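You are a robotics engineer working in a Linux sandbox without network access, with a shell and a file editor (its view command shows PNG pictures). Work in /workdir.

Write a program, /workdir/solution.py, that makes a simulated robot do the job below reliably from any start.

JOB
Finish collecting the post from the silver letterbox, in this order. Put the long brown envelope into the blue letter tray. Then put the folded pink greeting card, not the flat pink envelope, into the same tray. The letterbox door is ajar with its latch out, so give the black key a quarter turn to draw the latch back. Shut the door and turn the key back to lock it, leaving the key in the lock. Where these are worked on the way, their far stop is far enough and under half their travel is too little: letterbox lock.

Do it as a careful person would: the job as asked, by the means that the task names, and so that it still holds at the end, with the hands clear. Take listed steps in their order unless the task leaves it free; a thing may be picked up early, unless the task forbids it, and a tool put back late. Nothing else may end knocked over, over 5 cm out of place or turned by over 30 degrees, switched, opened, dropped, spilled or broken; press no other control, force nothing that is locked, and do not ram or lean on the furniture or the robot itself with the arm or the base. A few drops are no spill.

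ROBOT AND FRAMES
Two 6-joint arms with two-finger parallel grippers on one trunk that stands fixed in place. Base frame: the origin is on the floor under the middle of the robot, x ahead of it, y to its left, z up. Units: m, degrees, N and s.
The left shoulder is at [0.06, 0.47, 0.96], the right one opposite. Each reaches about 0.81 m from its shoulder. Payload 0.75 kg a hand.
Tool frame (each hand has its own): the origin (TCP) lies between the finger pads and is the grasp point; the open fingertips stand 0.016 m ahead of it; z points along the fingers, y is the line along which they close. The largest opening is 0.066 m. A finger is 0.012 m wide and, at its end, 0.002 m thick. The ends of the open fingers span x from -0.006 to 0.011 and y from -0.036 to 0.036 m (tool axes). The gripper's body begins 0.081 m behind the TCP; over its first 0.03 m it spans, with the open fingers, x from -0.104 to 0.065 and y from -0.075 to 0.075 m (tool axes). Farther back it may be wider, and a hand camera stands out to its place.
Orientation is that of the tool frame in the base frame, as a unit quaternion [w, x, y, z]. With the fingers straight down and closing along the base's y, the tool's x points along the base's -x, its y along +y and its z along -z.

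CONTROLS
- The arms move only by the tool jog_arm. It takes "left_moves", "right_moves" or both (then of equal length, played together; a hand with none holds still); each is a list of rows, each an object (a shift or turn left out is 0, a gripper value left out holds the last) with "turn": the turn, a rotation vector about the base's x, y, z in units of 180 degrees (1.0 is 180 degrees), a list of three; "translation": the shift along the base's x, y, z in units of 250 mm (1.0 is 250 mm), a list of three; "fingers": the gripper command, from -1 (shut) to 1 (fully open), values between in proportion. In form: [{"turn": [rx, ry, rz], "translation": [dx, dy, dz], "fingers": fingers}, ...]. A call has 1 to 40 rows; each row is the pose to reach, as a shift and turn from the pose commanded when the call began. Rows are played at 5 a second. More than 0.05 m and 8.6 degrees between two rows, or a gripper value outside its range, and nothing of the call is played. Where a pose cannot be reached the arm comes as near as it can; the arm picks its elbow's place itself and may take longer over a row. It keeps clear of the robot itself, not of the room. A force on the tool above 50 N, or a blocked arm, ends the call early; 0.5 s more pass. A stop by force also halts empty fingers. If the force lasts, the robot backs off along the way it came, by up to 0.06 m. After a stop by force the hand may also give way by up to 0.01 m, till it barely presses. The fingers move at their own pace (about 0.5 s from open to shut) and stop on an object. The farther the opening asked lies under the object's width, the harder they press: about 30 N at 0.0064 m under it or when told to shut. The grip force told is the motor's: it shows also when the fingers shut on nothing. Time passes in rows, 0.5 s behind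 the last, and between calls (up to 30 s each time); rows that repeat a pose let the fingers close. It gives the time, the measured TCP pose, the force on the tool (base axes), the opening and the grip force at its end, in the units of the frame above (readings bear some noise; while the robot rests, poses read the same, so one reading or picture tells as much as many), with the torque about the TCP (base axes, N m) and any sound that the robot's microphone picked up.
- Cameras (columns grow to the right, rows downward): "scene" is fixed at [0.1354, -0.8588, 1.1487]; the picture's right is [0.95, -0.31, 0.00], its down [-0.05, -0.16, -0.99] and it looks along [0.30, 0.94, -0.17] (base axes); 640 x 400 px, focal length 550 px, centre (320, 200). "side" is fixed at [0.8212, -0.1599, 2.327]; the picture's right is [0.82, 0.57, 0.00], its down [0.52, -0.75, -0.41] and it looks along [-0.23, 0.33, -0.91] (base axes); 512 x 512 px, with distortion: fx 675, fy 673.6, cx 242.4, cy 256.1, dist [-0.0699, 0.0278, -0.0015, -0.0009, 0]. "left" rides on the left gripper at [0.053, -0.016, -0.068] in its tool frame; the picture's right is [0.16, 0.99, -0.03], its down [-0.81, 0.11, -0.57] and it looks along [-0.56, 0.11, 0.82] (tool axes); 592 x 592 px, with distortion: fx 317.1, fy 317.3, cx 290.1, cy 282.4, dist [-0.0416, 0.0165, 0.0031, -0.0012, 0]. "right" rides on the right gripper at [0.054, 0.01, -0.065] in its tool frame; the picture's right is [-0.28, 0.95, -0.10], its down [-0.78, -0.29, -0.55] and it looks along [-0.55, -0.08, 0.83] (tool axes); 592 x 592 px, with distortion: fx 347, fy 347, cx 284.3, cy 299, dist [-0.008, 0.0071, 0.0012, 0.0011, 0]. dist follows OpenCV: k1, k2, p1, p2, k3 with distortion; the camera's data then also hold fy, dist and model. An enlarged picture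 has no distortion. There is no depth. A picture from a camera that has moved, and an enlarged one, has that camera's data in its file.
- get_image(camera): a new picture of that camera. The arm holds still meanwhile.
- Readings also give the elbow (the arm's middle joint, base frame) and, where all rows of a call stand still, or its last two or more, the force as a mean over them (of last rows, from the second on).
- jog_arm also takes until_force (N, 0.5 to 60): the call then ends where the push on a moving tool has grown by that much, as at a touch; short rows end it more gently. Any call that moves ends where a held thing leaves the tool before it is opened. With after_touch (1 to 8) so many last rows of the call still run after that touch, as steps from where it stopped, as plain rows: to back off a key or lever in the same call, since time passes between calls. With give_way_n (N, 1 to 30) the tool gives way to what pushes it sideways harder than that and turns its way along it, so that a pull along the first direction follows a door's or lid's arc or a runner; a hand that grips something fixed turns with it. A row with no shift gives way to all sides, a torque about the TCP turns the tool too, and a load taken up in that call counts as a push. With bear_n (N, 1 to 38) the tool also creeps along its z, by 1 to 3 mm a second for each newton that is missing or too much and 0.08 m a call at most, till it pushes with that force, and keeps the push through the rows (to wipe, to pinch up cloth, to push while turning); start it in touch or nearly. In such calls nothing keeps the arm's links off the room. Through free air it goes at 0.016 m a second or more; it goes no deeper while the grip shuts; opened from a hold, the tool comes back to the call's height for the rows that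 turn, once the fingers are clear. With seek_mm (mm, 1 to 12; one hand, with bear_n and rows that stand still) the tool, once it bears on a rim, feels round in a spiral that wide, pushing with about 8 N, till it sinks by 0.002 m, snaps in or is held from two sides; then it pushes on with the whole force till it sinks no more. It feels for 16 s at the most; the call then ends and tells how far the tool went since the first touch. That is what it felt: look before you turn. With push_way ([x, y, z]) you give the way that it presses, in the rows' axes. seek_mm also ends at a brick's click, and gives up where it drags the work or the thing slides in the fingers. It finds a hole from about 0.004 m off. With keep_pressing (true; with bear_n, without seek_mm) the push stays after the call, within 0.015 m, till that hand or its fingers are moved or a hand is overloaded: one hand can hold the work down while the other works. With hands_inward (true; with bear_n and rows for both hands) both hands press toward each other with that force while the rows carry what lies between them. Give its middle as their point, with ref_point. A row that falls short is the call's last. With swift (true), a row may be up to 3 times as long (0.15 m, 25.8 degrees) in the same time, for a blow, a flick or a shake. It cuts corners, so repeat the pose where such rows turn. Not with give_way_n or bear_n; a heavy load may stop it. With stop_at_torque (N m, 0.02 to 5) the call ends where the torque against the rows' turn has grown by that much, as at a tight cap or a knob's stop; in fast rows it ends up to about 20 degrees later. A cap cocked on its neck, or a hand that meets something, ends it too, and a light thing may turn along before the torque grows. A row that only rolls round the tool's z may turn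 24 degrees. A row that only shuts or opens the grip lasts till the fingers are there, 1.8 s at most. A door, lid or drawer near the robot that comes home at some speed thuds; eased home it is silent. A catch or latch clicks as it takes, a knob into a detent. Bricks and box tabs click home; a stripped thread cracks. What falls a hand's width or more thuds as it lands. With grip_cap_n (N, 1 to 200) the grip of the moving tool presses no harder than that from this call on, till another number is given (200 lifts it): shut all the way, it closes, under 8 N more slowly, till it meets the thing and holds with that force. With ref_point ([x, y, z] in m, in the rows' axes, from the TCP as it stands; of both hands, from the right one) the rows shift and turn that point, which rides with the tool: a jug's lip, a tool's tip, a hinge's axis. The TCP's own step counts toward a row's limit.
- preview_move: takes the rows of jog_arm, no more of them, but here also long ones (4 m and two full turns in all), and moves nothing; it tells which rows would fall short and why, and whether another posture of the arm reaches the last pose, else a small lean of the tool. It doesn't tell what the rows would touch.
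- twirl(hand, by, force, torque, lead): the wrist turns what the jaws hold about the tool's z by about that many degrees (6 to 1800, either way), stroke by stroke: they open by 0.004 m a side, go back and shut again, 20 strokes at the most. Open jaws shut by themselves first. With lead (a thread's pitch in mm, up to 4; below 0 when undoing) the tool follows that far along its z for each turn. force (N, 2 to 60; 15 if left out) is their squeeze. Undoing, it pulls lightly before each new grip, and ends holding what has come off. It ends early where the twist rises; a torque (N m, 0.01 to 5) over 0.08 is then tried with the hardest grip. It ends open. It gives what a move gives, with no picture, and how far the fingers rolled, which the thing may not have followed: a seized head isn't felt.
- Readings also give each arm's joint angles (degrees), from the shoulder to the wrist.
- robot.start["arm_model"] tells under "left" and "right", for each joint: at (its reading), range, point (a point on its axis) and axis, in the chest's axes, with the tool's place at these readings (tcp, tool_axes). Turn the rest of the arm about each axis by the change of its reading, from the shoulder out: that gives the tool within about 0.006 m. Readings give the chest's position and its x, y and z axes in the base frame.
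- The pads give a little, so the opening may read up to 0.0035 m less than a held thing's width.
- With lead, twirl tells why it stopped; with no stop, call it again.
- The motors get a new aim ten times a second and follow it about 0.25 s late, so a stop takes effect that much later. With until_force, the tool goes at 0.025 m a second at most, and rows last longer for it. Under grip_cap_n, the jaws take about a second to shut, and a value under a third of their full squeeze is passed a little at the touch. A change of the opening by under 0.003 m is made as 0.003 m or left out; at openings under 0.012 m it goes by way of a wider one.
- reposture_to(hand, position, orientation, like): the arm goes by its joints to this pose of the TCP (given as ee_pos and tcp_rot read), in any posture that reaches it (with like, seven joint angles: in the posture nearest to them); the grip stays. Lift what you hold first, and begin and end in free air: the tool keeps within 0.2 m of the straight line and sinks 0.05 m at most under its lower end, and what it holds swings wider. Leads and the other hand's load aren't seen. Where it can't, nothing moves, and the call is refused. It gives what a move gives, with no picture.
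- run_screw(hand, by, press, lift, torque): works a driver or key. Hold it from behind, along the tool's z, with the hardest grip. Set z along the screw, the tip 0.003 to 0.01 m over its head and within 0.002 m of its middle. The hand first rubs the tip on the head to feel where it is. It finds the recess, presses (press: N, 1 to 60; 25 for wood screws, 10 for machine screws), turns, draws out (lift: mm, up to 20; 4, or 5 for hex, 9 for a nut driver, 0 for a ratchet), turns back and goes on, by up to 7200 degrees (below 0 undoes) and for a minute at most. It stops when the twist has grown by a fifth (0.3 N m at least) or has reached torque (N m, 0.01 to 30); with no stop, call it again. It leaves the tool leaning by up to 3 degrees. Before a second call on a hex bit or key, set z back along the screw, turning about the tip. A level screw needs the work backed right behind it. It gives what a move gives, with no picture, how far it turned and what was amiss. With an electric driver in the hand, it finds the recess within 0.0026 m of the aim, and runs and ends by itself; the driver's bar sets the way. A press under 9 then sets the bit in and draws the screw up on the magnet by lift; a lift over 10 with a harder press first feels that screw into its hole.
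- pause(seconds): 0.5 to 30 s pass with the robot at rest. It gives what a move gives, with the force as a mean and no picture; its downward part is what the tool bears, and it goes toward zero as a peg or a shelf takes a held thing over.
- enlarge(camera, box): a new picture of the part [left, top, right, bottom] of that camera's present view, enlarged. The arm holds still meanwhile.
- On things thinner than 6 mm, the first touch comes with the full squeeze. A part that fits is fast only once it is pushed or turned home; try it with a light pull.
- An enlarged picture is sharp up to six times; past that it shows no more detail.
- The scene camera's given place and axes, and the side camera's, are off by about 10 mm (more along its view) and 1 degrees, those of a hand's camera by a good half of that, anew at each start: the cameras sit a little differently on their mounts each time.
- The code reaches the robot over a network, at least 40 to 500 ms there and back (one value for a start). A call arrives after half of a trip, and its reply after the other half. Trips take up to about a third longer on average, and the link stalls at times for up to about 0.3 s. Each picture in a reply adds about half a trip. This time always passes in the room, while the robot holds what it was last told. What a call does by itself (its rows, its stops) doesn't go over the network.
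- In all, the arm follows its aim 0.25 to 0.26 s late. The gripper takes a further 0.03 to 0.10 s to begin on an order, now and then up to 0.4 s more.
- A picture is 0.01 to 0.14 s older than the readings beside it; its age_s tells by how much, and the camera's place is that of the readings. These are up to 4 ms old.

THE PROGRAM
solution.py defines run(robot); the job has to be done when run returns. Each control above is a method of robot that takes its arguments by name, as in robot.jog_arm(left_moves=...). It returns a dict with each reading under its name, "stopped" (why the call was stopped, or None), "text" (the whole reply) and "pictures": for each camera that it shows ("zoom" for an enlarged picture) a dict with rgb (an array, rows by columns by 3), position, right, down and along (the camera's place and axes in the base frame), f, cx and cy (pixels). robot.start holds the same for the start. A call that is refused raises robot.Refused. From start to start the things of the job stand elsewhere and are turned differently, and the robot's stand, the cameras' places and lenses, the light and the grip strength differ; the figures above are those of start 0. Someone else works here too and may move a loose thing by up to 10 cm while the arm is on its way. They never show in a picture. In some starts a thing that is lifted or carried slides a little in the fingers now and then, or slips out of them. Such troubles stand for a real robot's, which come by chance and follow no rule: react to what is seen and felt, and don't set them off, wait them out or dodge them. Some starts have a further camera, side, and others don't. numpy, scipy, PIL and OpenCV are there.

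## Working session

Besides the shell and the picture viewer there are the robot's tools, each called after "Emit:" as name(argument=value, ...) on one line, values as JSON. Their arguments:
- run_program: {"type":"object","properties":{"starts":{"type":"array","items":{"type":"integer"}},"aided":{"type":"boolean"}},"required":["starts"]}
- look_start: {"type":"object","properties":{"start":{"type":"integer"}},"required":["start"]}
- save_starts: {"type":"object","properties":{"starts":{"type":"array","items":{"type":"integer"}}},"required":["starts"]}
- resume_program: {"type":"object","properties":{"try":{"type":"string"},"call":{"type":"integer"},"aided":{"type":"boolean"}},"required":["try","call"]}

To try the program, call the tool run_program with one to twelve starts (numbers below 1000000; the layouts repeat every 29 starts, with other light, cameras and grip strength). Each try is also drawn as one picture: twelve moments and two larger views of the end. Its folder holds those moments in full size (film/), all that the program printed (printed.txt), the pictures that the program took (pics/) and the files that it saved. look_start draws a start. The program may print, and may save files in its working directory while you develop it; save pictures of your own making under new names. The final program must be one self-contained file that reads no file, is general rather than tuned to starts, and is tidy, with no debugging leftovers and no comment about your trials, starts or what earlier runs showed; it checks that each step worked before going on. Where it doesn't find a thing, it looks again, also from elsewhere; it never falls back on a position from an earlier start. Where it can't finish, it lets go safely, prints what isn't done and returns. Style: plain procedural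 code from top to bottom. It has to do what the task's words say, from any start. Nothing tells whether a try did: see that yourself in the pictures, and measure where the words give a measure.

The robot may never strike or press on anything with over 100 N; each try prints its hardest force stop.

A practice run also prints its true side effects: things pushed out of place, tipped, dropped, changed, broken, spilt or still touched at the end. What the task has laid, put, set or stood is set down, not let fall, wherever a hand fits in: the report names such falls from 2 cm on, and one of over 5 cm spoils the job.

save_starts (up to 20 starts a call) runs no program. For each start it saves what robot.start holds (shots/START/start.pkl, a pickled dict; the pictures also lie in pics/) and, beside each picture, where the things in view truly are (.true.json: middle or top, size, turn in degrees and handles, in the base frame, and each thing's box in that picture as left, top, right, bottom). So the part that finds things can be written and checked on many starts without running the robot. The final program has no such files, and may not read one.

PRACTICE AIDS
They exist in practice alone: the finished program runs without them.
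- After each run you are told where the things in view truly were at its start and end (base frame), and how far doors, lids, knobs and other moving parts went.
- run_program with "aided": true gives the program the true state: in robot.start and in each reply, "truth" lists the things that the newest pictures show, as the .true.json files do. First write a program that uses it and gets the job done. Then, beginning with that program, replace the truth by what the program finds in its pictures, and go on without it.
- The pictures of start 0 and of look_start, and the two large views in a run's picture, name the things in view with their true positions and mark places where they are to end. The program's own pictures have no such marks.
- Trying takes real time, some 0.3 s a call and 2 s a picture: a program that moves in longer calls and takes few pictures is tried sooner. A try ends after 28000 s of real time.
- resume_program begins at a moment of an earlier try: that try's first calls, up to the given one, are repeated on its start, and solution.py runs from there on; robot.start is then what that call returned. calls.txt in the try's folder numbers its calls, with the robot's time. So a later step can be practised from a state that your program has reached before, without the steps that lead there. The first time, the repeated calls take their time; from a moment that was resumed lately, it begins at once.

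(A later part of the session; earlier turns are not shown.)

```bash
cd /workdir && ls . dev src runs && wc -l src/*.py
```

```text
.:
dev
pics
runs
shots
solution.py
src
start0
tmp

dev:
a1.py
a10.py
a11.py
a12.py
a13.py
a14.py
a15.py
a16.py
a17.py
a18.py
a2.py
a3.py
a4.py
a5.py
a6.py
a7.py
a8.py
a9.py
cam.py
e1.py
e10.py
e11.py
e12.py
e2.py
e3.py
e4.py
e5.py
e6.py
e7.py
e8.py
e9.py
exp.py
geo.py
kin.py
lib.py
mont.py
tab.py
x.py

runs:
003_start4
004_start4
005_start4
006_start0
006_start16
006_start17
006_start18
006_start6
007_start12
007_start4
007_start8
007_start9
008_start7
009_start17
010_start17
010_start4
011_start1
011_start13
011_start33
011_start46
011_start5
011_start7
011_start75
011_start9
012_start1
012_start17
013_start5
013_start7
013_start9
014_start0
014_start1
014_start12
014_start15
014_start16
014_start19
014_start2
014_start22
014_start28
014_start3
014_start6
014_start8

src:
p1_arm.py
p2_shapes.py
p3_see.py
p4_things.py
p5_plan.py
  262 src/p1_arm.py
  118 src/p2_shapes.py
  228 src/p3_see.py
  153 src/p4_things.py
  197 src/p5_plan.py
  958 total
```

```bash
cd /workdir && cat src/p1_arm.py src/p2_shapes.py
```

```text
"""Put the brown envelope and the pink card into the blue tray, then shut and lock the letterbox.

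Poses are 4 x 4 matrices, lengths are metres and angles degrees.
"""
import itertools

import cv2
import numpy as np
from scipy.optimize import least_squares
from scipy.spatial.distance import cdist
from scipy.spatial.transform import Rotation

# ---------------------------------------------------------------- frames

X, Y, Z = 0, 1, 2


def turn(axis, degrees):
    """Rotation about a coordinate axis; an array of angles gives an array of poses."""
    angle = np.radians(degrees)
    pose = np.tile(np.eye(4), np.shape(angle) + (1, 1))
    i, j = (axis + 1) % 3, (axis + 2) % 3
    pose[..., i, i] = pose[..., j, j] = np.cos(angle)
    pose[..., j, i] = np.sin(angle)
    pose[..., i, j] = -pose[..., j, i]
    return pose


def shift(x=0.0, y=0.0, z=0.0):
    offset = np.stack(np.broadcast_arrays(x, y, z), axis=-1)
    pose = np.tile(np.eye(4), offset.shape[:-1] + (1, 1))
    pose[..., :3, 3] = offset
    return pose


def nudge(six):
    """Pose from a shift and a rotation vector in radians."""
    pose = np.eye(4)
    pose[:3, :3] = cv2.Rodrigues(np.array(six[3:], float))[0]
    pose[:3, 3] = six[:3]
    return pose


def inverse(pose):
    return np.linalg.inv(pose)


def apply(pose, points):
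    return np.asarray(points, float) @ pose[:3, :3].T + pose[:3, 3]


def heading(vector):
    return np.degrees(np.arctan2(vector[1], vector[0]))


def wrap(degrees, period=360):
    return (degrees + period / 2) % period - period / 2


def difference(start, end):
    """Shift and rotation vector, in base axes, that lead from one pose to another."""
    rotation = Rotation.from_matrix(end[:3, :3] @ start[:3, :3].T)
    return end[:3, 3] - start[:3, 3], rotation.as_rotvec(degrees=True)


def between(start, end, step=0.015):
    """Poses along the straight way from start (left out) to end."""
    move, spin = difference(start, end)
    count = int(max(np.linalg.norm(move) / step, np.linalg.norm(spin) / 6)) + 1
    poses = np.tile(start, (count, 1, 1))
    part = np.arange(1, count + 1)[:, None] / count
    poses[:, :3, :3] = Rotation.from_rotvec(part * spin, degrees=True).as_matrix() @ start[:3, :3]
    poses[:, :3, 3] += part * move
    return poses


def pointing(yaw, pitch, roll):
    """Tool orientation: fingers heading yaw, dipped by pitch; at roll 0 the camera hangs below."""
    return turn(Z, yaw) @ turn(Y, 90 + np.asarray(pitch)) @ turn(Z, roll)


# ---------------------------------------------------------------- kinematics

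HANDS = ("left", "right")
OTHER = {"left": "right", "right": "left"}
SHOULDER = {"left": np.array([0.06, 0.47, 0.96]), "right": np.array([0.06, -0.47, 0.96])}
JOINT_SIGN = {"left": np.array([-1, 1, 1, -1, 1, -1]), "right": np.ones(6)}
UPPER_ARM, FOREARM, WRIST_TO_TCP, ELBOW_OFFSET = 0.3059, 0.3, 0.1997, 11.23
JOINT_LOW = np.array([-170, -75, 22, -171, -102, -171])
JOINT_HIGH = np.array([170, 69, 165, 171, 123, 171])
FULL_OPENING = 0.066
PADS = np.array([0.0025, 0, 0.013])  # where the fingers pinch, in the tool frame


def link_poses(hand, joints):
    """Frames of upper arm (at the shoulder), forearm (at the elbow) and tool; z runs along each."""
    q = np.moveaxis(np.asarray(joints, float), -1, 0)
    upper = shift(*SHOULDER[hand]) @ turn(Z, q[0]) @ turn(Y, q[1] + ELBOW_OFFSET)
    fore = upper @ shift(z=UPPER_ARM) @ turn(Y, q[2] - ELBOW_OFFSET)
    wrist = fore @ shift(z=FOREARM) @ turn(Z, q[3]) @ turn(Y, q[4]) @ turn(Z, q[5])
    return upper, fore, wrist @ shift(z=WRIST_TO_TCP)


def tool_pose(hand, joints):
    return link_poses(hand, joints)[2]


def joints_for(hand, poses, bend):
    """Joint angles for tool poses, with the wrist bent the way of bend (+1 or -1)."""
    wrist = poses[..., :3, 3] - WRIST_TO_TCP * poses[..., :3, 2] - SHOULDER[hand]
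    x, y, z = np.moveaxis(wrist, -1, 0)
    cosine = (x * x + y * y + z * z - UPPER_ARM**2 - FOREARM**2) / (2 * UPPER_ARM * FOREARM)
    elbow = np.arccos(np.clip(cosine, -1, 1))
    lean = np.arctan2(np.hypot(x, y), z)
    lean = lean - np.arctan2(FOREARM * np.sin(elbow), UPPER_ARM + FOREARM * np.cos(elbow))
    waist, lean, elbow = np.degrees([np.arctan2(y, x), lean, elbow])
    m = turn(Y, -lean - elbow) @ turn(Z, -waist) @ poses
    angles = np.degrees([np.arctan2(bend * m[..., 1, 2], bend * m[..., 0, 2]),
                         bend * np.arccos(np.clip(m[..., 2, 2], -1, 1)),
                         np.arctan2(bend * m[..., 2, 1], -bend * m[..., 2, 0])])
    return np.stack([waist, lean - ELBOW_OFFSET, elbow + ELBOW_OFFSET, *angles], axis=-1)


def joint_margin(joints):
    """Degrees left to the nearest joint limit or to a straight wrist."""
    to_limit = np.minimum(joints - JOINT_LOW, JOINT_HIGH - joints).min(axis=-1)
    return np.minimum(to_limit, np.abs(joints[..., 4]) - 8)


# ---------------------------------------------------------------- moving

arms = {hand: {"trim": np.zeros(6)} for hand in HANDS}


def take_readings(reply):
    for hand in HANDS:
        w, x, y, z = reply[hand + "_tcp_rot"]
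        pose = shift(*reply[hand + "_ee_pos"])
        pose[:3, :3] = Rotation.from_quat([x, y, z, w]).as_matrix()
        joints = np.delete(reply[hand + "_joint angles"], 2) * JOINT_SIGN[hand]
        finer = joints_for(hand, pose, 1 if joints[4] > 0 else -1)
        arms[hand].update(pose=pose, opening=reply[hand + "_grip_width"],
                          joints=finer if np.abs(finer - joints).max() < 0.7 else joints)


def command_for(hand, joints, way):
    """The command that brings the soft joints to these angles, moving each the given way."""
    load = 0.4 + 4.0 * np.sin(np.radians(joints[1] + joints[2]))
    load += 6.6 * np.sin(np.radians(joints[1] + ELBOW_OFFSET))
    sag = np.array([0, 0.17 + 0.159 * load, 0.3, 0, 0.17, 0])
    friction = np.array([0.14, 0.44 + 0.089 * abs(load), 0.42, 0.15, 0.27, 0.1])
    return joints - sag - arms[hand]["trim"] + way * friction


def reset_aim(robot, hand):
    """Command the pose that the arm rests in, so that later rows count from a known pose."""
    arm = arms[hand]
    arm["aim"] = command_for(hand, arm["joints"], 0)
    pose = tool_pose(hand, arm["aim"])
    x, y, z, w = Rotation.from_matrix(pose[:3, :3]).as_quat()
    try:
        take_readings(robot.reposture_to(
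            hand=hand, position=pose[:3, 3].tolist(), orientation=[w, x, y, z],
            like=np.insert(arm["aim"] * JOINT_SIGN[hand], 2, 0).tolist()))
    except robot.Refused:
        arm["aim"] = arm["joints"]


def subdivide(hand, start, end, step, angle):
    """Joint angles from start (left out) to end, so close that the tool moves by step and angle."""
    probe = tool_pose(hand, np.linspace(start, end, 9))
    moves = np.linalg.norm(np.diff(probe[:, :3, 3], axis=0), axis=1)
    traces = np.einsum("nij,nij->n", probe[1:, :3, :3], probe[:-1, :3, :3])
    spins = np.degrees(np.arccos(np.clip((traces - 1) / 2, -1, 1)))
    count = max(8 * moves.max() / step, 8 * spins.max() / angle, np.abs(end - start).max() / angle)
    return list(np.linspace(start, end, int(count) + 2)[1:])


def play(robot, hand, commands, opening=None):
    """Send joint commands as tool rows. Returns whether all of them were played."""
    arm = arms[hand]
    for first in range(0, len(commands), 40):
        chunk, rows = commands[first:first + 40], []
        for pose in tool_pose(hand, chunk):
            move, spin = difference(tool_pose(hand, arm["aim"]), pose)
            rows.append({"translation": (move / 0.25).tolist(), "turn": (spin / 180).tolist()})
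            if opening is not None:
                rows[-1]["fingers"] = float(2 * opening / FULL_OPENING - 1)
        reply = robot.jog_arm(**{hand + "_moves": rows})
        take_readings(reply)
        arm["aim"] = chunk[-1]
        if reply["stopped"]:
            print(reply["stopped"])
            reset_aim(robot, hand)
            return False
    return True


def follow(robot, hand, path, step=0.035, opening=None):
    """Move through joint angles. Returns whether the move ran to its end."""
    arm = arms[hand]
    previous = resting = arm["joints"]
    commands, way = [arm["aim"]], np.zeros(6)
    for corner in path:
        for previous in subdivide(hand, previous, corner, step, min(7.5, 3 + 200 * step)):
            moving = np.abs(previous - resting) > 0.1
            way = np.where(moving, np.sign(previous - resting), way)
            resting = np.where(moving, previous, resting)
            commands += subdivide(hand, commands[-1], command_for(hand, previous, way), 0.048, 8.3)
    return play(robot, hand, commands[1:], opening)


def straight_path(hand, joints, poses, step=0.015):
    """Joint angles that lead the tool from a posture straight through the poses."""
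    way = [tool_pose(hand, joints)]
    for pose in np.reshape(poses, (-1, 4, 4)):
        way.extend(between(way[-1], pose, step))
    path = joints_for(hand, np.array(way[1:]), np.sign(joints[4]))
    return np.unwrap(np.vstack([joints, path]), period=360, axis=0)[1:]


def glide(robot, hand, poses, step=0.015, opening=None):
    path = straight_path(hand, arms[hand]["joints"], poses, step)
    return follow(robot, hand, np.clip(path, JOINT_LOW - 2, JOINT_HIGH + 1), 1.2 * step, opening)


def aimed_by_wrist(hand, pose):
    """The pose nearest to the given one at the pads that leaves shoulder and elbow at rest."""
    wrist = apply(arms[hand]["pose"], [0, 0, -WRIST_TO_TCP])
    arm = pose[:3, :3] @ (PADS + [0, 0, WRIST_TO_TCP])
    wanted = apply(pose, PADS) - wrist
    aimed = nudge([*wrist, *np.cross(arm, wanted) / (arm @ wanted)])
    aimed[:3, :3] = aimed[:3, :3] @ pose[:3, :3]
    return aimed @ shift(z=WRIST_TO_TCP)


def pads_miss(hand, pose):
    """How far the pads lie beside and short of their place in the given pose."""
    miss = apply(inverse(arms[hand]["pose"]) @ pose, PADS) - PADS
    return np.hypot(*miss[:2]), miss[2]


def settle(robot, hand, pose, tolerance=0.002):
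    """Go to a pose in free air and correct until the readings agree with it."""
    arm = arms[hand]
    for _ in range(8):
        beside, short = pads_miss(hand, pose)
        turned = np.linalg.norm(difference(arm["pose"], pose)[1])
        if beside > 0.008 or abs(short) > 1.5 * tolerance or turned > 4:
            goal = straight_path(hand, arm["joints"], pose)[-1]
            if not glide(robot, hand, pose):
                return False
            arm["trim"] = np.clip(arm["trim"] + 0.3 * np.clip(arm["joints"] - goal, -1, 1), -1.5, 1.5)
        elif beside > tolerance:
            glide(robot, hand, aimed_by_wrist(hand, pose))
        else:
            break
    return np.hypot(*pads_miss(hand, pose)) < 0.005


def set_opening(robot, hand, opening):
    return play(robot, hand, [command_for(hand, arms[hand]["joints"], 0)] * 3, opening)

# ---------------------------------------------------------------- shapes
# Sizes are nominal; the cameras measure the factor scene["scale"] that they are multiplied by.

BOX_HEIGHT = 0.28
BOX_HALF = np.array([0.048, 0.103, 0.14])  # x runs into the box, y towards the hinge
BOX_HINGE = np.array([-0.0428, 0.0823, -0.003])  # from the box's middle, level with the lock
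ENVELOPE_LENGTH, ENVELOPE_WIDTH = 0.22, 0.115
TRAY_LENGTH, TRAY_WIDTH, TRAY_HEIGHT = 0.3305, 0.2445, 0.062
CARD_HEIGHT, CARD_WIDTH, CARD_SPREAD = 0.1415, 0.1015, 15.5

# The door's frame has its origin where the lock's axis meets the panel; x runs into the box.
DOOR_HINGE = np.array([0.002, 0.1388, 0.0])
DOOR_EXTENT = np.array([[-0.006, -0.031, -0.121], [0.008, 0.141, 0.127]])
KEY_BOW = np.array([-0.015, 0.0, 0.0])

# The picture on the door, by how much blue light its inks take: leaves, lettering and a bouquet.
PRINT_CELL, PRINT_LEFT, PRINT_TOP, PRINT_SHADES = 0.003, 0.126, 0.0945, " .:-=+*#%@"
DOOR_PRINT = """
|+++*+#+*.                            .:-++==+|
|++++++=*                             :*+=+===|
|=++==+:=.                            ::==*+=+|
|=+=+==:--                            =---=-==|
|-==+-::                                .:.=--|
|:.:=. =                                +  :-=|
|=:-.  .                                :  -: |
|=  -                                      .- |
|   :  .                                   -  |
|      ....                                   |
|      :..                                    |
|                                             |
|                                             |
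|                                             |
|                                             |
|                                             |
|        .     .     -   := .=    .* .=- .    |
|        +.    :*.:#::   =+  %:-  -*+=#+==    |
|      .:=*    .* -%-:   #:::::-. =.#:::#     |
|      :#.-    == -*=*  .@:.::--   ++.-:=:    |
|     --#   +  -*:++=*= :%:.::--  :%*=%:++    |
|     *-#  .=+ -* :..:   #:.:.::  :@#-%-++    |
|    =*:#  +-* -#-#.:%   #:++ =*  =#+%@-*+    |
|    ...%--%:  -#.%.:%   #:++.=*  .+= #:++    |
|       =**=    . =..:   = :: :.   -: =.-:    |
|                                             |
|                          ::                 |
|                          --.                |
|                     ...::--    .            |
|                   .:--=+-==: ...            |
|                 -=--=+**+++=--:             |
|              .  :===-=*#++*+=-.: :.         |
|              .::-=*+**=**+++*+=:--:         |
|              ::=-++=##+=+++*#*=-=:          |
|              .:=-=++#**-*#**#*+--           |
|             ::-=*##+**++*+**+++=-           |
|             .--=#%#*=+*+*+**#***:           |
|             .=:*#%*-  +-:=-==+++=.          |
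|            ..+=*##=: .-:+-:=++==-           |
|            :-=-++*=:.-. =*+-*=++-.          |
|           :-===++=+=== .-+-=##++-:.         |
|            :.-+*++**#*--*+-=*#+-.:.         |
|             :.:=+===%#*###++**=-            |
|             :   +==+%+=*%##-=-.             |
|                 :.:-#*=+**+-.               |
|                      *%=+-:-.               |
|                      .+    -.               |
|                     ..:   .-.               |
|                       .                     |
|                     .-*:                    |
|                    -=#*++.                  |
|                   .-+**===                  |
|                    -=*+=-=                  |
|                   .-:+=---                  |
|                   ..:=-...                  |
|                      .                      |
"""


def box_corners(low, high):
    return np.array(list(itertools.product(*zip(low, high))))


def wall(start, end, height):
    return np.array([[*start, 0], [*end, 0], [*end, height], [*start, height]])


def tray_parts():
    """Floor and walls; the side towards +x is low between two corner stubs."""
    x, y = TRAY_LENGTH / 2, TRAY_WIDTH / 2
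    rim = [(x, y - 0.025), (x, y), (-x, y), (-x, -y), (x, -y), (x, 0.025 - y)]
    walls = [wall(a, b, TRAY_HEIGHT) for a, b in zip(rim, rim[1:])]
    return walls + [box_corners((-x, -y, 0), (x, y, 0.01))]


def card_parts():
    """Two leaves standing on their lower edges; they open towards +x."""
    x, y = CARD_WIDTH * turn(Z, CARD_SPREAD)[:2, 0]
    return [wall((-x / 2, 0), (x / 2, side * y), CARD_HEIGHT) for side in (-1, 1)]


def finger_parts(opening, whole=False):
    """The fingers' tips, or the whole fingers, in the tool frame."""
    points = [(-2.6, 0, 16), (7.3, 0, 16), (-2.6, 1.5, 16), (7.3, 1.5, 16),
              (-14.7, 3.2, -20), (12, 3.2, -20), (-12, 16.6, -20), (14.8, 16.6, -20)]
    if whole:
        points += [(-32, 4, -70), (-32, 36, -70), (22, 4, -55), (22, 34, -50)]
    points = np.array(points) / 1000 + [0, opening / 2, 0]
    return [points, points * [1, -1, 1]]


# Each shape is a list of convex parts, given by their corners.
SHAPES = {
    "envelope": [box_corners((-ENVELOPE_WIDTH / 2, -ENVELOPE_LENGTH / 2, 0),
                             (ENVELOPE_WIDTH / 2, ENVELOPE_LENGTH / 2, 0))[::2]],
    "tray": tray_parts(),
    "card": card_parts(),
}
```

```bash
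cd /workdir && cat src/p3_see.py src/p4_things.py
```

```text
# ---------------------------------------------------------------- pictures

scene = {"scale": 1.0}
mounts = {hand: np.eye(4) for hand in HANDS}  # each hand camera's true place, from its given one


def make_view(picture, camera):
    """An undistorted picture with its camera's data."""
    rgb = np.ascontiguousarray(picture["rgb"], np.uint8)
    lens = np.array([[picture["f"], 0, picture["cx"]],
                     [0, picture.get("fy", picture["f"]), picture["cy"]], [0, 0, 1]])
    bend = np.array(picture.get("dist", np.zeros(5)), float)
    maps = cv2.initUndistortRectifyMap(lens, bend, None, lens, rgb.shape[1::-1], cv2.CV_32FC1)
    given = shift(*picture["position"])
    axes = np.transpose([picture["right"], picture["down"], picture["along"]])
    given[:3, :3] = Rotation.from_matrix(axes).as_matrix()
    view = {"camera": camera, "lens": lens, "given": given, "pose": given,
            "rgb": cv2.remap(rgb, *maps, cv2.INTER_LINEAR, borderMode=cv2.BORDER_REPLICATE),
            "border": cv2.remap(np.ones(rgb.shape[:2], np.uint8), *maps, cv2.INTER_NEAREST) == 0}
    view["smooth"] = cv2.GaussianBlur(view["rgb"].astype(np.float32), (0, 0), 0.9)
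    view["blind"] = view["border"]
    if camera in HANDS:
        arm = arms[camera]
        view.update(tool=arm["pose"], joints=arm["joints"], opening=arm["opening"])
        mount_view(view)
    return view


def mount_view(view):
    """Put a hand's view at its camera's true place and blank out the fingers."""
    view["pose"] = view["given"] @ mounts[view["camera"]]
    fingers = silhouette(view, view["tool"], finger_parts(view["opening"], whole=True))
    view["blind"] = view["border"] | grow(fingers, 4)


def take_view(robot, camera):
    return make_view(robot.get_image(camera=camera)["pictures"][camera], camera)


def project(view, points):
    seen = (points - view["pose"][:3, 3]) @ view["pose"][:3, :3]
    lens = view["lens"]
    return seen[..., :2] / np.maximum(seen[..., 2:], 0.004) * lens[[0, 1], [0, 1]] + lens[:2, 2]


def rays(view, pixels):
    pixels = np.atleast_2d(pixels)
    return np.c_[pixels, np.ones(len(pixels))] @ inverse(view["lens"]).T @ view["pose"][:3, :3].T


def sample(image, pixels, outside=0.0):
    """Image values at a two-dimensional array of pixel positions."""
    return cv2.remap(image.astype(np.float32, copy=False), np.clip(pixels, -9, 9999).astype(np.float32),
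                     None, cv2.INTER_LINEAR, borderValue=outside)


def grow(mask, pixels):
    disc = cv2.getStructuringElement(cv2.MORPH_ELLIPSE, (2 * pixels + 1,) * 2)
    return cv2.dilate(mask.astype(np.uint8), disc) > 0


def silhouette(view, pose, parts):
    mask = np.zeros(view["rgb"].shape[:2], np.uint8)
    for part in parts:
        pixels = np.clip(project(view, apply(pose, part)), -20000, 20000)
        cv2.fillPoly(mask, [cv2.convexHull(np.round(pixels).astype(np.int32))], 1)
    return mask > 0


def outline(view, pose, parts, spacing):
    """Points of a shape that lie on its outline in the view, with the outward normals there."""
    points, normals, hulls = [], [], []
    for part in parts:
        pixels = project(view, apply(pose, part))
        hull = cv2.convexHull(pixels.astype(np.float32), returnPoints=False).ravel()
        after = np.roll(hull, -1)
        edges = pixels[after] - pixels[hull]
        lengths = np.hypot(*edges.T) + 1e-9
        outward = edges[:, ::-1] * [1, -1] / lengths[:, None]
        hulls.append((outward, (outward * pixels[hull]).sum(axis=1)))
        counts = np.clip(lengths / spacing, 1, 150).astype(int)
        edge = np.repeat(range(len(hull)), counts)
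        along = np.concatenate([(np.arange(count) + 0.5) / count for count in counts])[:, None]
        points.append(part[hull[edge]] * (1 - along) + part[after[edge]] * along)
        normals.append(outward[edge])
    points, normals = np.vstack(points), np.vstack(normals)
    beside = project(view, apply(pose, points)) + normals
    free = np.all([(beside @ outward.T > limits).any(axis=1) for outward, limits in hulls], axis=0)
    return points[free], normals[free]


def edge_misses(view, pose, match):
    """Pixels by which matched points miss their edges."""
    points, pixels, normals = match
    return ((project(view, apply(pose, points)) - pixels) * normals).sum(axis=1)


def soften(misses, knee=1.0):
    """Residuals whose squares grow only slowly for outliers."""
    return np.sign(misses) * knee * np.sqrt(np.log1p((misses / knee) ** 2))


def fit_pose(view, match, pose, knee, noise, height=None, steps=5):
    """Pose that best explains a match, for a thing that stands about upright.

    height, if given, is the expected height of the pose and how far off that may be.
    """
    points, pixels, normals = match
    for _ in range(steps):
        placed = apply(pose, points)
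        misses = edge_misses(view, pose, match)
        moved = project(view, placed + 1e-5 * np.eye(3)[:, None])
        slopes = (((moved - pixels) * normals).sum(axis=2) - misses).T / 1e-5
        weights = 1 / np.sqrt(1 + (misses / knee) ** 2) / noise
        rows = [np.c_[slopes, np.cross(placed - pose[:3, 3], slopes), misses] * weights[:, None],
                np.eye(6, 7) / np.array([[0.1], [0.1], [0.1], [0.5], [0.5], [0.5]]),
                np.array([[0, 0, 0, 0, 1, 0, pose[0, 2]], [0, 0, 0, -1, 0, 0, pose[1, 2]]]) / 0.04]
        if height:
            rows.append(np.array([0, 0, 1, 0, 0, 0, pose[2, 3] - height[0]]) / height[1])
        rows = np.vstack(rows)
        change = -np.linalg.lstsq(rows[:, :6], rows[:, 6], rcond=None)[0]
        pose = shift(*pose[:3, 3]) @ nudge(change) @ shift(*-pose[:3, 3]) @ pose
    return pose


def calibrate_mount(views):
    """Find a hand camera's true place from the outline of its open fingers."""
    view = dict(views[0], pose=views[0]["given"])
    light = np.mean([np.log(v["smooth"].max(axis=2) + 15) for v in views], axis=0)
    tips = finger_parts(view["opening"])
    spread = np.array([0.005] * 3 + [0.008] * 3)

    def fingers_at(error):
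        return view["given"] @ inverse(view["given"] @ nudge(error * spread)) @ view["tool"]

    def refine(error):
        for reach in (24, 12, 6, 3, 1.5):
            points, normals = outline(view, fingers_at(error), tips, spacing=5)
            points, normals = points[points[:, 2] > -0.015], normals[points[:, 2] > -0.015]
            across = normals[:, None]
            line = project(view, apply(fingers_at(error), points))[:, None]
            line = line + np.arange(-reach, reach + 0.1, 0.25)[:, None] * across
            rise = sample(light, line + across) - sample(light, line - across)
            match = points, line[range(len(line)), rise.argmax(axis=1)], normals
            weight = np.clip(rise.max(axis=1) / 0.15, 0, 1)
            error = least_squares(lambda e: np.r_[
                weight * soften(edge_misses(view, fingers_at(e), match), reach / 3), 0.7 * e], error).x
        return weight.mean(), error

    seeds = [(0, 0, 0)] + list(itertools.product((-1.5, 1.5), repeat=3))
    quality, error = max((refine(np.r_[seed, 0, 0, 0.0]) for seed in seeds), key=lambda fit: fit[0])
    mounts[view["camera"]] = nudge(error * spread)
    for each in views:
        mount_view(each)
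    return quality


# ---------------------------------------------------------------- the door

def print_template():
    rows = [[PRINT_SHADES.index(cell) for cell in row[1:-1]] for row in DOOR_PRINT.strip().split("\n")]
    return cv2.resize(np.float32(rows) / 12.5, None, fx=2, fy=2, interpolation=cv2.INTER_CUBIC)


def print_points(cells):
    """Door-frame points of template pixels (column, row)."""
    across, down = np.moveaxis((cells + 0.5) * PRINT_CELL / 2, -1, 0)
    return scene["scale"] * np.stack([0 * across, PRINT_LEFT - across, PRINT_TOP - down], axis=-1)


def flatten_door(view, door, size, margin):
    """The door's ink as seen from straight ahead, and where it can be seen."""
    width, height = size[1] + 2 * margin, size[0] + 2 * margin
    cells = np.stack(np.meshgrid(np.arange(3 * width), np.arange(3 * height)), axis=-1)
    pixels = project(view, apply(door, print_points((cells - 1) / 3 - margin)))
    key = scene["scale"] * box_corners((-0.027, -0.013, -0.012), (0, 0.013, 0.012))
    hidden = view["blind"] | silhouette(view, door, [key])
    blue = cv2.resize(sample(view["rgb"][..., 2], pixels), (width, height), interpolation=cv2.INTER_AREA)
    seen = cv2.resize(sample(hidden, pixels, 1.0), (width, height), interpolation=cv2.INTER_AREA) == 0
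    white = cv2.morphologyEx(cv2.blur(blue, (3, 3)) * seen, cv2.MORPH_DILATE, np.ones((37, 37)))
    white = cv2.GaussianBlur(white * seen, (0, 0), 8) / (cv2.GaussianBlur(np.float32(seen), (0, 0), 8) + 1e-6)
    return np.float32(np.clip(1 - blue / (white + 1), 0, 1) * seen), seen


def match_door(view, door, margin):
    """Match the door's print near a guessed pose. Returns the match and its correlation."""
    template = print_template()
    ink, seen = flatten_door(view, door, template.shape, margin)
    weight = np.float32(seen)

    def detail(image, weight, fine):
        near, wide = (cv2.GaussianBlur(image * weight, (0, 0), size)
                      / (cv2.GaussianBlur(weight, (0, 0), size) + 1e-3) for size in (fine, 9))
        return (near - wide) * weight

    blur = 2.0 if margin > 20 else 1.0
    wanted, found = detail(template, np.ones_like(template), 0.8 * blur), detail(ink, weight, blur)
    corner = cv2.minMaxLoc(cv2.matchTemplate(found, wanted, cv2.TM_CCORR))[3]
    warp = np.float32([[1, 0, corner[0]], [0, 1, corner[1]], [0, 0, 1]])
    try:
        if margin > 20:
            quality, warp[:2] = cv2.findTransformECC(wanted, found, warp[:2].copy(), cv2.MOTION_AFFINE,
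                                                     (3, 40, 1e-4), np.uint8(seen), 1)
        else:
            quality, warp = cv2.findTransformECC(wanted, found, warp, cv2.MOTION_HOMOGRAPHY,
                                                 (3, 60, 1e-5), np.uint8(seen), 1)
    except cv2.error:
        return None, 0.0
    cells = 6.0 * np.argwhere(cv2.blur(template, (5, 5))[::6, ::6] > 0.12)[:, ::-1]
    moved = cv2.perspectiveTransform(cells[None], warp)
    visible = sample(seen, moved)[0] > 0.9
    if visible.sum() < 25:
        return None, 0.0
    pixels = project(view, apply(door, print_points(moved[0, visible] - margin)))
    points = print_points(cells[visible])
    return (points.repeat(2, axis=0), pixels.repeat(2, axis=0), np.tile(np.eye(2), (len(points), 1))), quality


def find_door(view, door):
    """The door's pose, its match and the quality of that match, starting from a guess."""
    for margin in (40, 22, 4, 4):
        match, quality = match_door(view, door, margin)
        if match is None:
            break
        door = fit_pose(view, match, door, knee=50.0, noise=6.0 if margin > 20 else 1.5)
    return door, match, quality



# ---------------------------------------------------------------- envelope, tray and card

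# Middle of the hue, its range to either side, and the least saturation.
COLOURS = {"envelope": (36, 9, 0.33), "tray": (223, 16, 0.27), "card": (342, 17, 0.24)}


def parts_of(name):
    return [scene["scale"] * part for part in SHAPES[name]]


def true_colours(view):
    """Hue, saturation and value, with the cast of light and camera taken out."""
    if "hsv" not in view:
        greys = view["smooth"][::4, ::4].reshape(-1, 3) + 1
        greys = greys[greys.sum(axis=1) >= np.median(greys.sum(axis=1))]
        greys, white = greys / greys.mean(axis=1, keepdims=True), np.ones(3)
        for limit in (0.35, 0.15):
            tint = np.ptp(greys / white, axis=1)
            white = np.median(greys[tint <= max(limit, np.percentile(tint, 5))], axis=0)
        view["hsv"] = cv2.cvtColor(np.float32(view["smooth"] / white), cv2.COLOR_RGB2HSV)
    return np.moveaxis(view["hsv"], 2, 0)


def colour_mask(view, name):
    hue, saturation, value = true_colours(view)
    middle, spread, least = COLOURS[name]
    mask = (np.abs(wrap(hue - middle)) < spread) & (saturation > least) & (saturation * value > 5)
    if name == "envelope":
        mask &= value > 0.8 * np.percentile(value, 75)
    mask = cv2.morphologyEx(np.uint8(mask & ~view["blind"]), cv2.MORPH_OPEN, np.ones((3, 3)))
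    return cv2.morphologyEx(mask, cv2.MORPH_CLOSE, np.ones((5, 5)))


def patches(view, name):
    """The largest patches of a thing's colour, each as its middle and its free edge pixels."""
    contours = cv2.findContours(colour_mask(view, name), cv2.RETR_EXTERNAL, cv2.CHAIN_APPROX_NONE)[0]
    found = []
    for contour in sorted(contours, key=cv2.contourArea, reverse=True)[:3]:
        moments = cv2.moments(contour)
        if moments["m00"] < 80:
            break
        rim = contour[:, 0].astype(float)
        along = np.roll(rim, -3, axis=0) - np.roll(rim, 3, axis=0)
        across = (along[:, ::-1] * [-1, 1] / (np.hypot(*along.T)[:, None] + 1e-9))[:, None]
        lines = rim[:, None] + np.arange(-1.5, 2.6, 0.25)[:, None] * across
        contrast = sample(view["smooth"], lines + across) - sample(view["smooth"], lines - across)
        edge = lines[range(len(rim)), np.linalg.norm(contrast, axis=2).argmax(axis=1)]
        edge = edge[sample(view["blind"], lines + across, 1.0).max(axis=1) == 0]
        if len(edge) > 30:
            found.append((np.array([moments["m10"], moments["m01"]]) / moments["m00"], edge))
    return found


def match_outline(view, name, pose, edge):
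    """Pair a hundred or so edge pixels with the nearest points on a thing's outline."""
    points, normals = outline(view, pose, parts_of(name), 2 + len(edge) / 150)
    pixels = edge[::len(edge) // 120 + 1]
    nearest = cdist(pixels, project(view, apply(pose, points))).argmin(axis=1)
    return points[nearest], pixels, normals[nearest]


def outline_support(view, name, pose, edge, tolerance):
    """The share of a thing's outline that is in view, and how well it agrees with the edge there."""
    points, _ = outline(view, pose, parts_of(name), tolerance)
    pixels = project(view, apply(pose, points))
    visible = sample(view["blind"], pixels[None], 1.0)[0] == 0
    near = cdist(pixels[visible], edge[::2]) < tolerance
    return visible.mean(), near.any(axis=1).sum() / (visible.sum() + 1) * np.sqrt(near.any(axis=0).mean())


def sightings(view, name, height, guess=None):
    """Fit a thing's shape to each patch of its colour; height is as in fit_pose."""
    corners = np.vstack(parts_of(name))
    yaws = range(0, 180, 45) if name == "envelope" else range(0, 360, 45 if name == "tray" else 30)
    found = []
    for middle, edge in patches(view, name):
        eye, ray = view["pose"][:3, 3], rays(view, middle)[0]
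        depth = (height[0] + corners[:, 2].mean() - eye[2]) / min(ray[2], -1e-3)
        place = eye + ray * np.clip(depth, 0.08, 1.7) - [0, 0, corners[:, 2].mean()]
        poses = [shift(*place) @ turn(Z, yaw) for yaw in yaws]
        if guess is not None:
            if np.linalg.norm(place - guess[:3, 3]) > 0.3:
                continue
            poses.append(guess)
        size = np.ptp(edge, axis=0).max()
        fine = 1 + size / 300
        for knees, keep in (((0.2, 0.1, 0.06), 4), ((0.04, 0.03, 0.02, 0.01, 0, 0), 1)):
            for knee in np.maximum(np.array(knees) * size, 0.7 * fine):
                poses = [fit_pose(view, match_outline(view, name, pose, edge), pose, knee, 3 * knee, height, 2)
                         for pose in poses]
            support = [outline_support(view, name, pose, edge, max(knee / 2, 2 * fine)) for pose in poses]
            score = [agreement * seen**0.3 - 0.01 * ((pose[2, 3] - height[0]) / height[1]) ** 2
                     for pose, (seen, agreement) in zip(poses, support)]
            best = np.argsort(score)[::-1][:keep]
            poses = [poses[i] for i in best]
        found.append({"view": view, "name": name, "edge": edge, "pose": poses[0], "score": score[best[0]]})
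    return found


def consensus(found):
    """The sightings, best first, that agree on the place which has the most support."""
    def agree(a, b):
        reach = sum(np.linalg.norm(each["pose"][:3, 3] - each["view"]["pose"][:3, 3]) for each in (a, b))
        return np.linalg.norm(a["pose"][:3, 3] - b["pose"][:3, 3]) < 0.04 + 0.08 * reach

    found = [a for a in found if a["score"] > 0.55
             and min(np.linalg.norm(a["pose"][:3, 3] - SHOULDER[hand]) for hand in HANDS) < 1.0]
    groups = [[b for b in found if agree(a, b)] for a in found]
    group = max(groups, key=lambda group: sum(b["score"] ** 2 for b in group), default=[])
    return sorted(group, key=lambda a: -a["score"] - 0.1 * sum(
        b["score"] * (a["pose"][:3, 0] @ b["pose"][:3, 0] > 0.95) for b in group))


def adjust(groups):
    """Find the scale, the desk's height and the things' poses that fit all views together."""
    found = [each for group in groups.values() for each in group]
    views = list({id(each["view"]): each["view"] for each in found}.values())
    owners = [[view is each["view"] for view in views].index(True) for each in found]
    spread = np.array([[0.012] * 3 + [0.04 if view["camera"] in HANDS else 0.015] * 3 for view in views])

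    def unpack(values):
        scale, desk = values[:2]
        poses = {name: shift(x, y, desk + scale * BOX_HEIGHT * (name == "envelope")) @ turn(Z, np.degrees(yaw))
                 for name, (x, y, yaw) in zip(groups, values[2:11].reshape(3, 3))}
        errors = values[11:].reshape(-1, 6) * spread
        return scale, poses, [dict(view, pose=view["pose"] @ nudge(e)) for view, e in zip(views, errors)]

    def misses(values):
        scale, poses, moved = unpack(values)
        resize = np.diag([scale / scene["scale"]] * 3 + [1])
        seen = [edge_misses(moved[owner], poses[each["name"]] @ resize, match)
                for each, owner, match in zip(found, owners, matches)]
        return np.r_[soften(np.concatenate(seen), knee) / (2 + knee), values[11:]]

    firsts = [group[0]["pose"] for group in groups.values()]
    values = np.r_[scene["scale"], groups["tray"][0]["pose"][2, 3],
                   np.ravel([(*pose[:2, 3], np.arctan2(pose[1, 0], pose[0, 0])) for pose in firsts]),
                   np.zeros(6 * len(views))]
    for knee in (30, 10, 4, 1.5, 1):
        scene["scale"], poses, moved = unpack(values)
        matches = []
        for each, owner in zip(found, owners):
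            pose = poses[each["name"]].copy()
            if knee == 30:
                pose[:3, 3] = each["pose"][:3, 3]
            matches.append(match_outline(moved[owner], each["name"], pose, each["edge"]))
        fit = least_squares(misses, values, x_scale="jac", max_nfev=6)
        values = fit.x
    scene["scale"], poses, _ = unpack(values)
    scene.update(poses, desk=values[1])
    return np.sqrt(np.linalg.pinv(fit.jac.T @ fit.jac)[0, 0])
```

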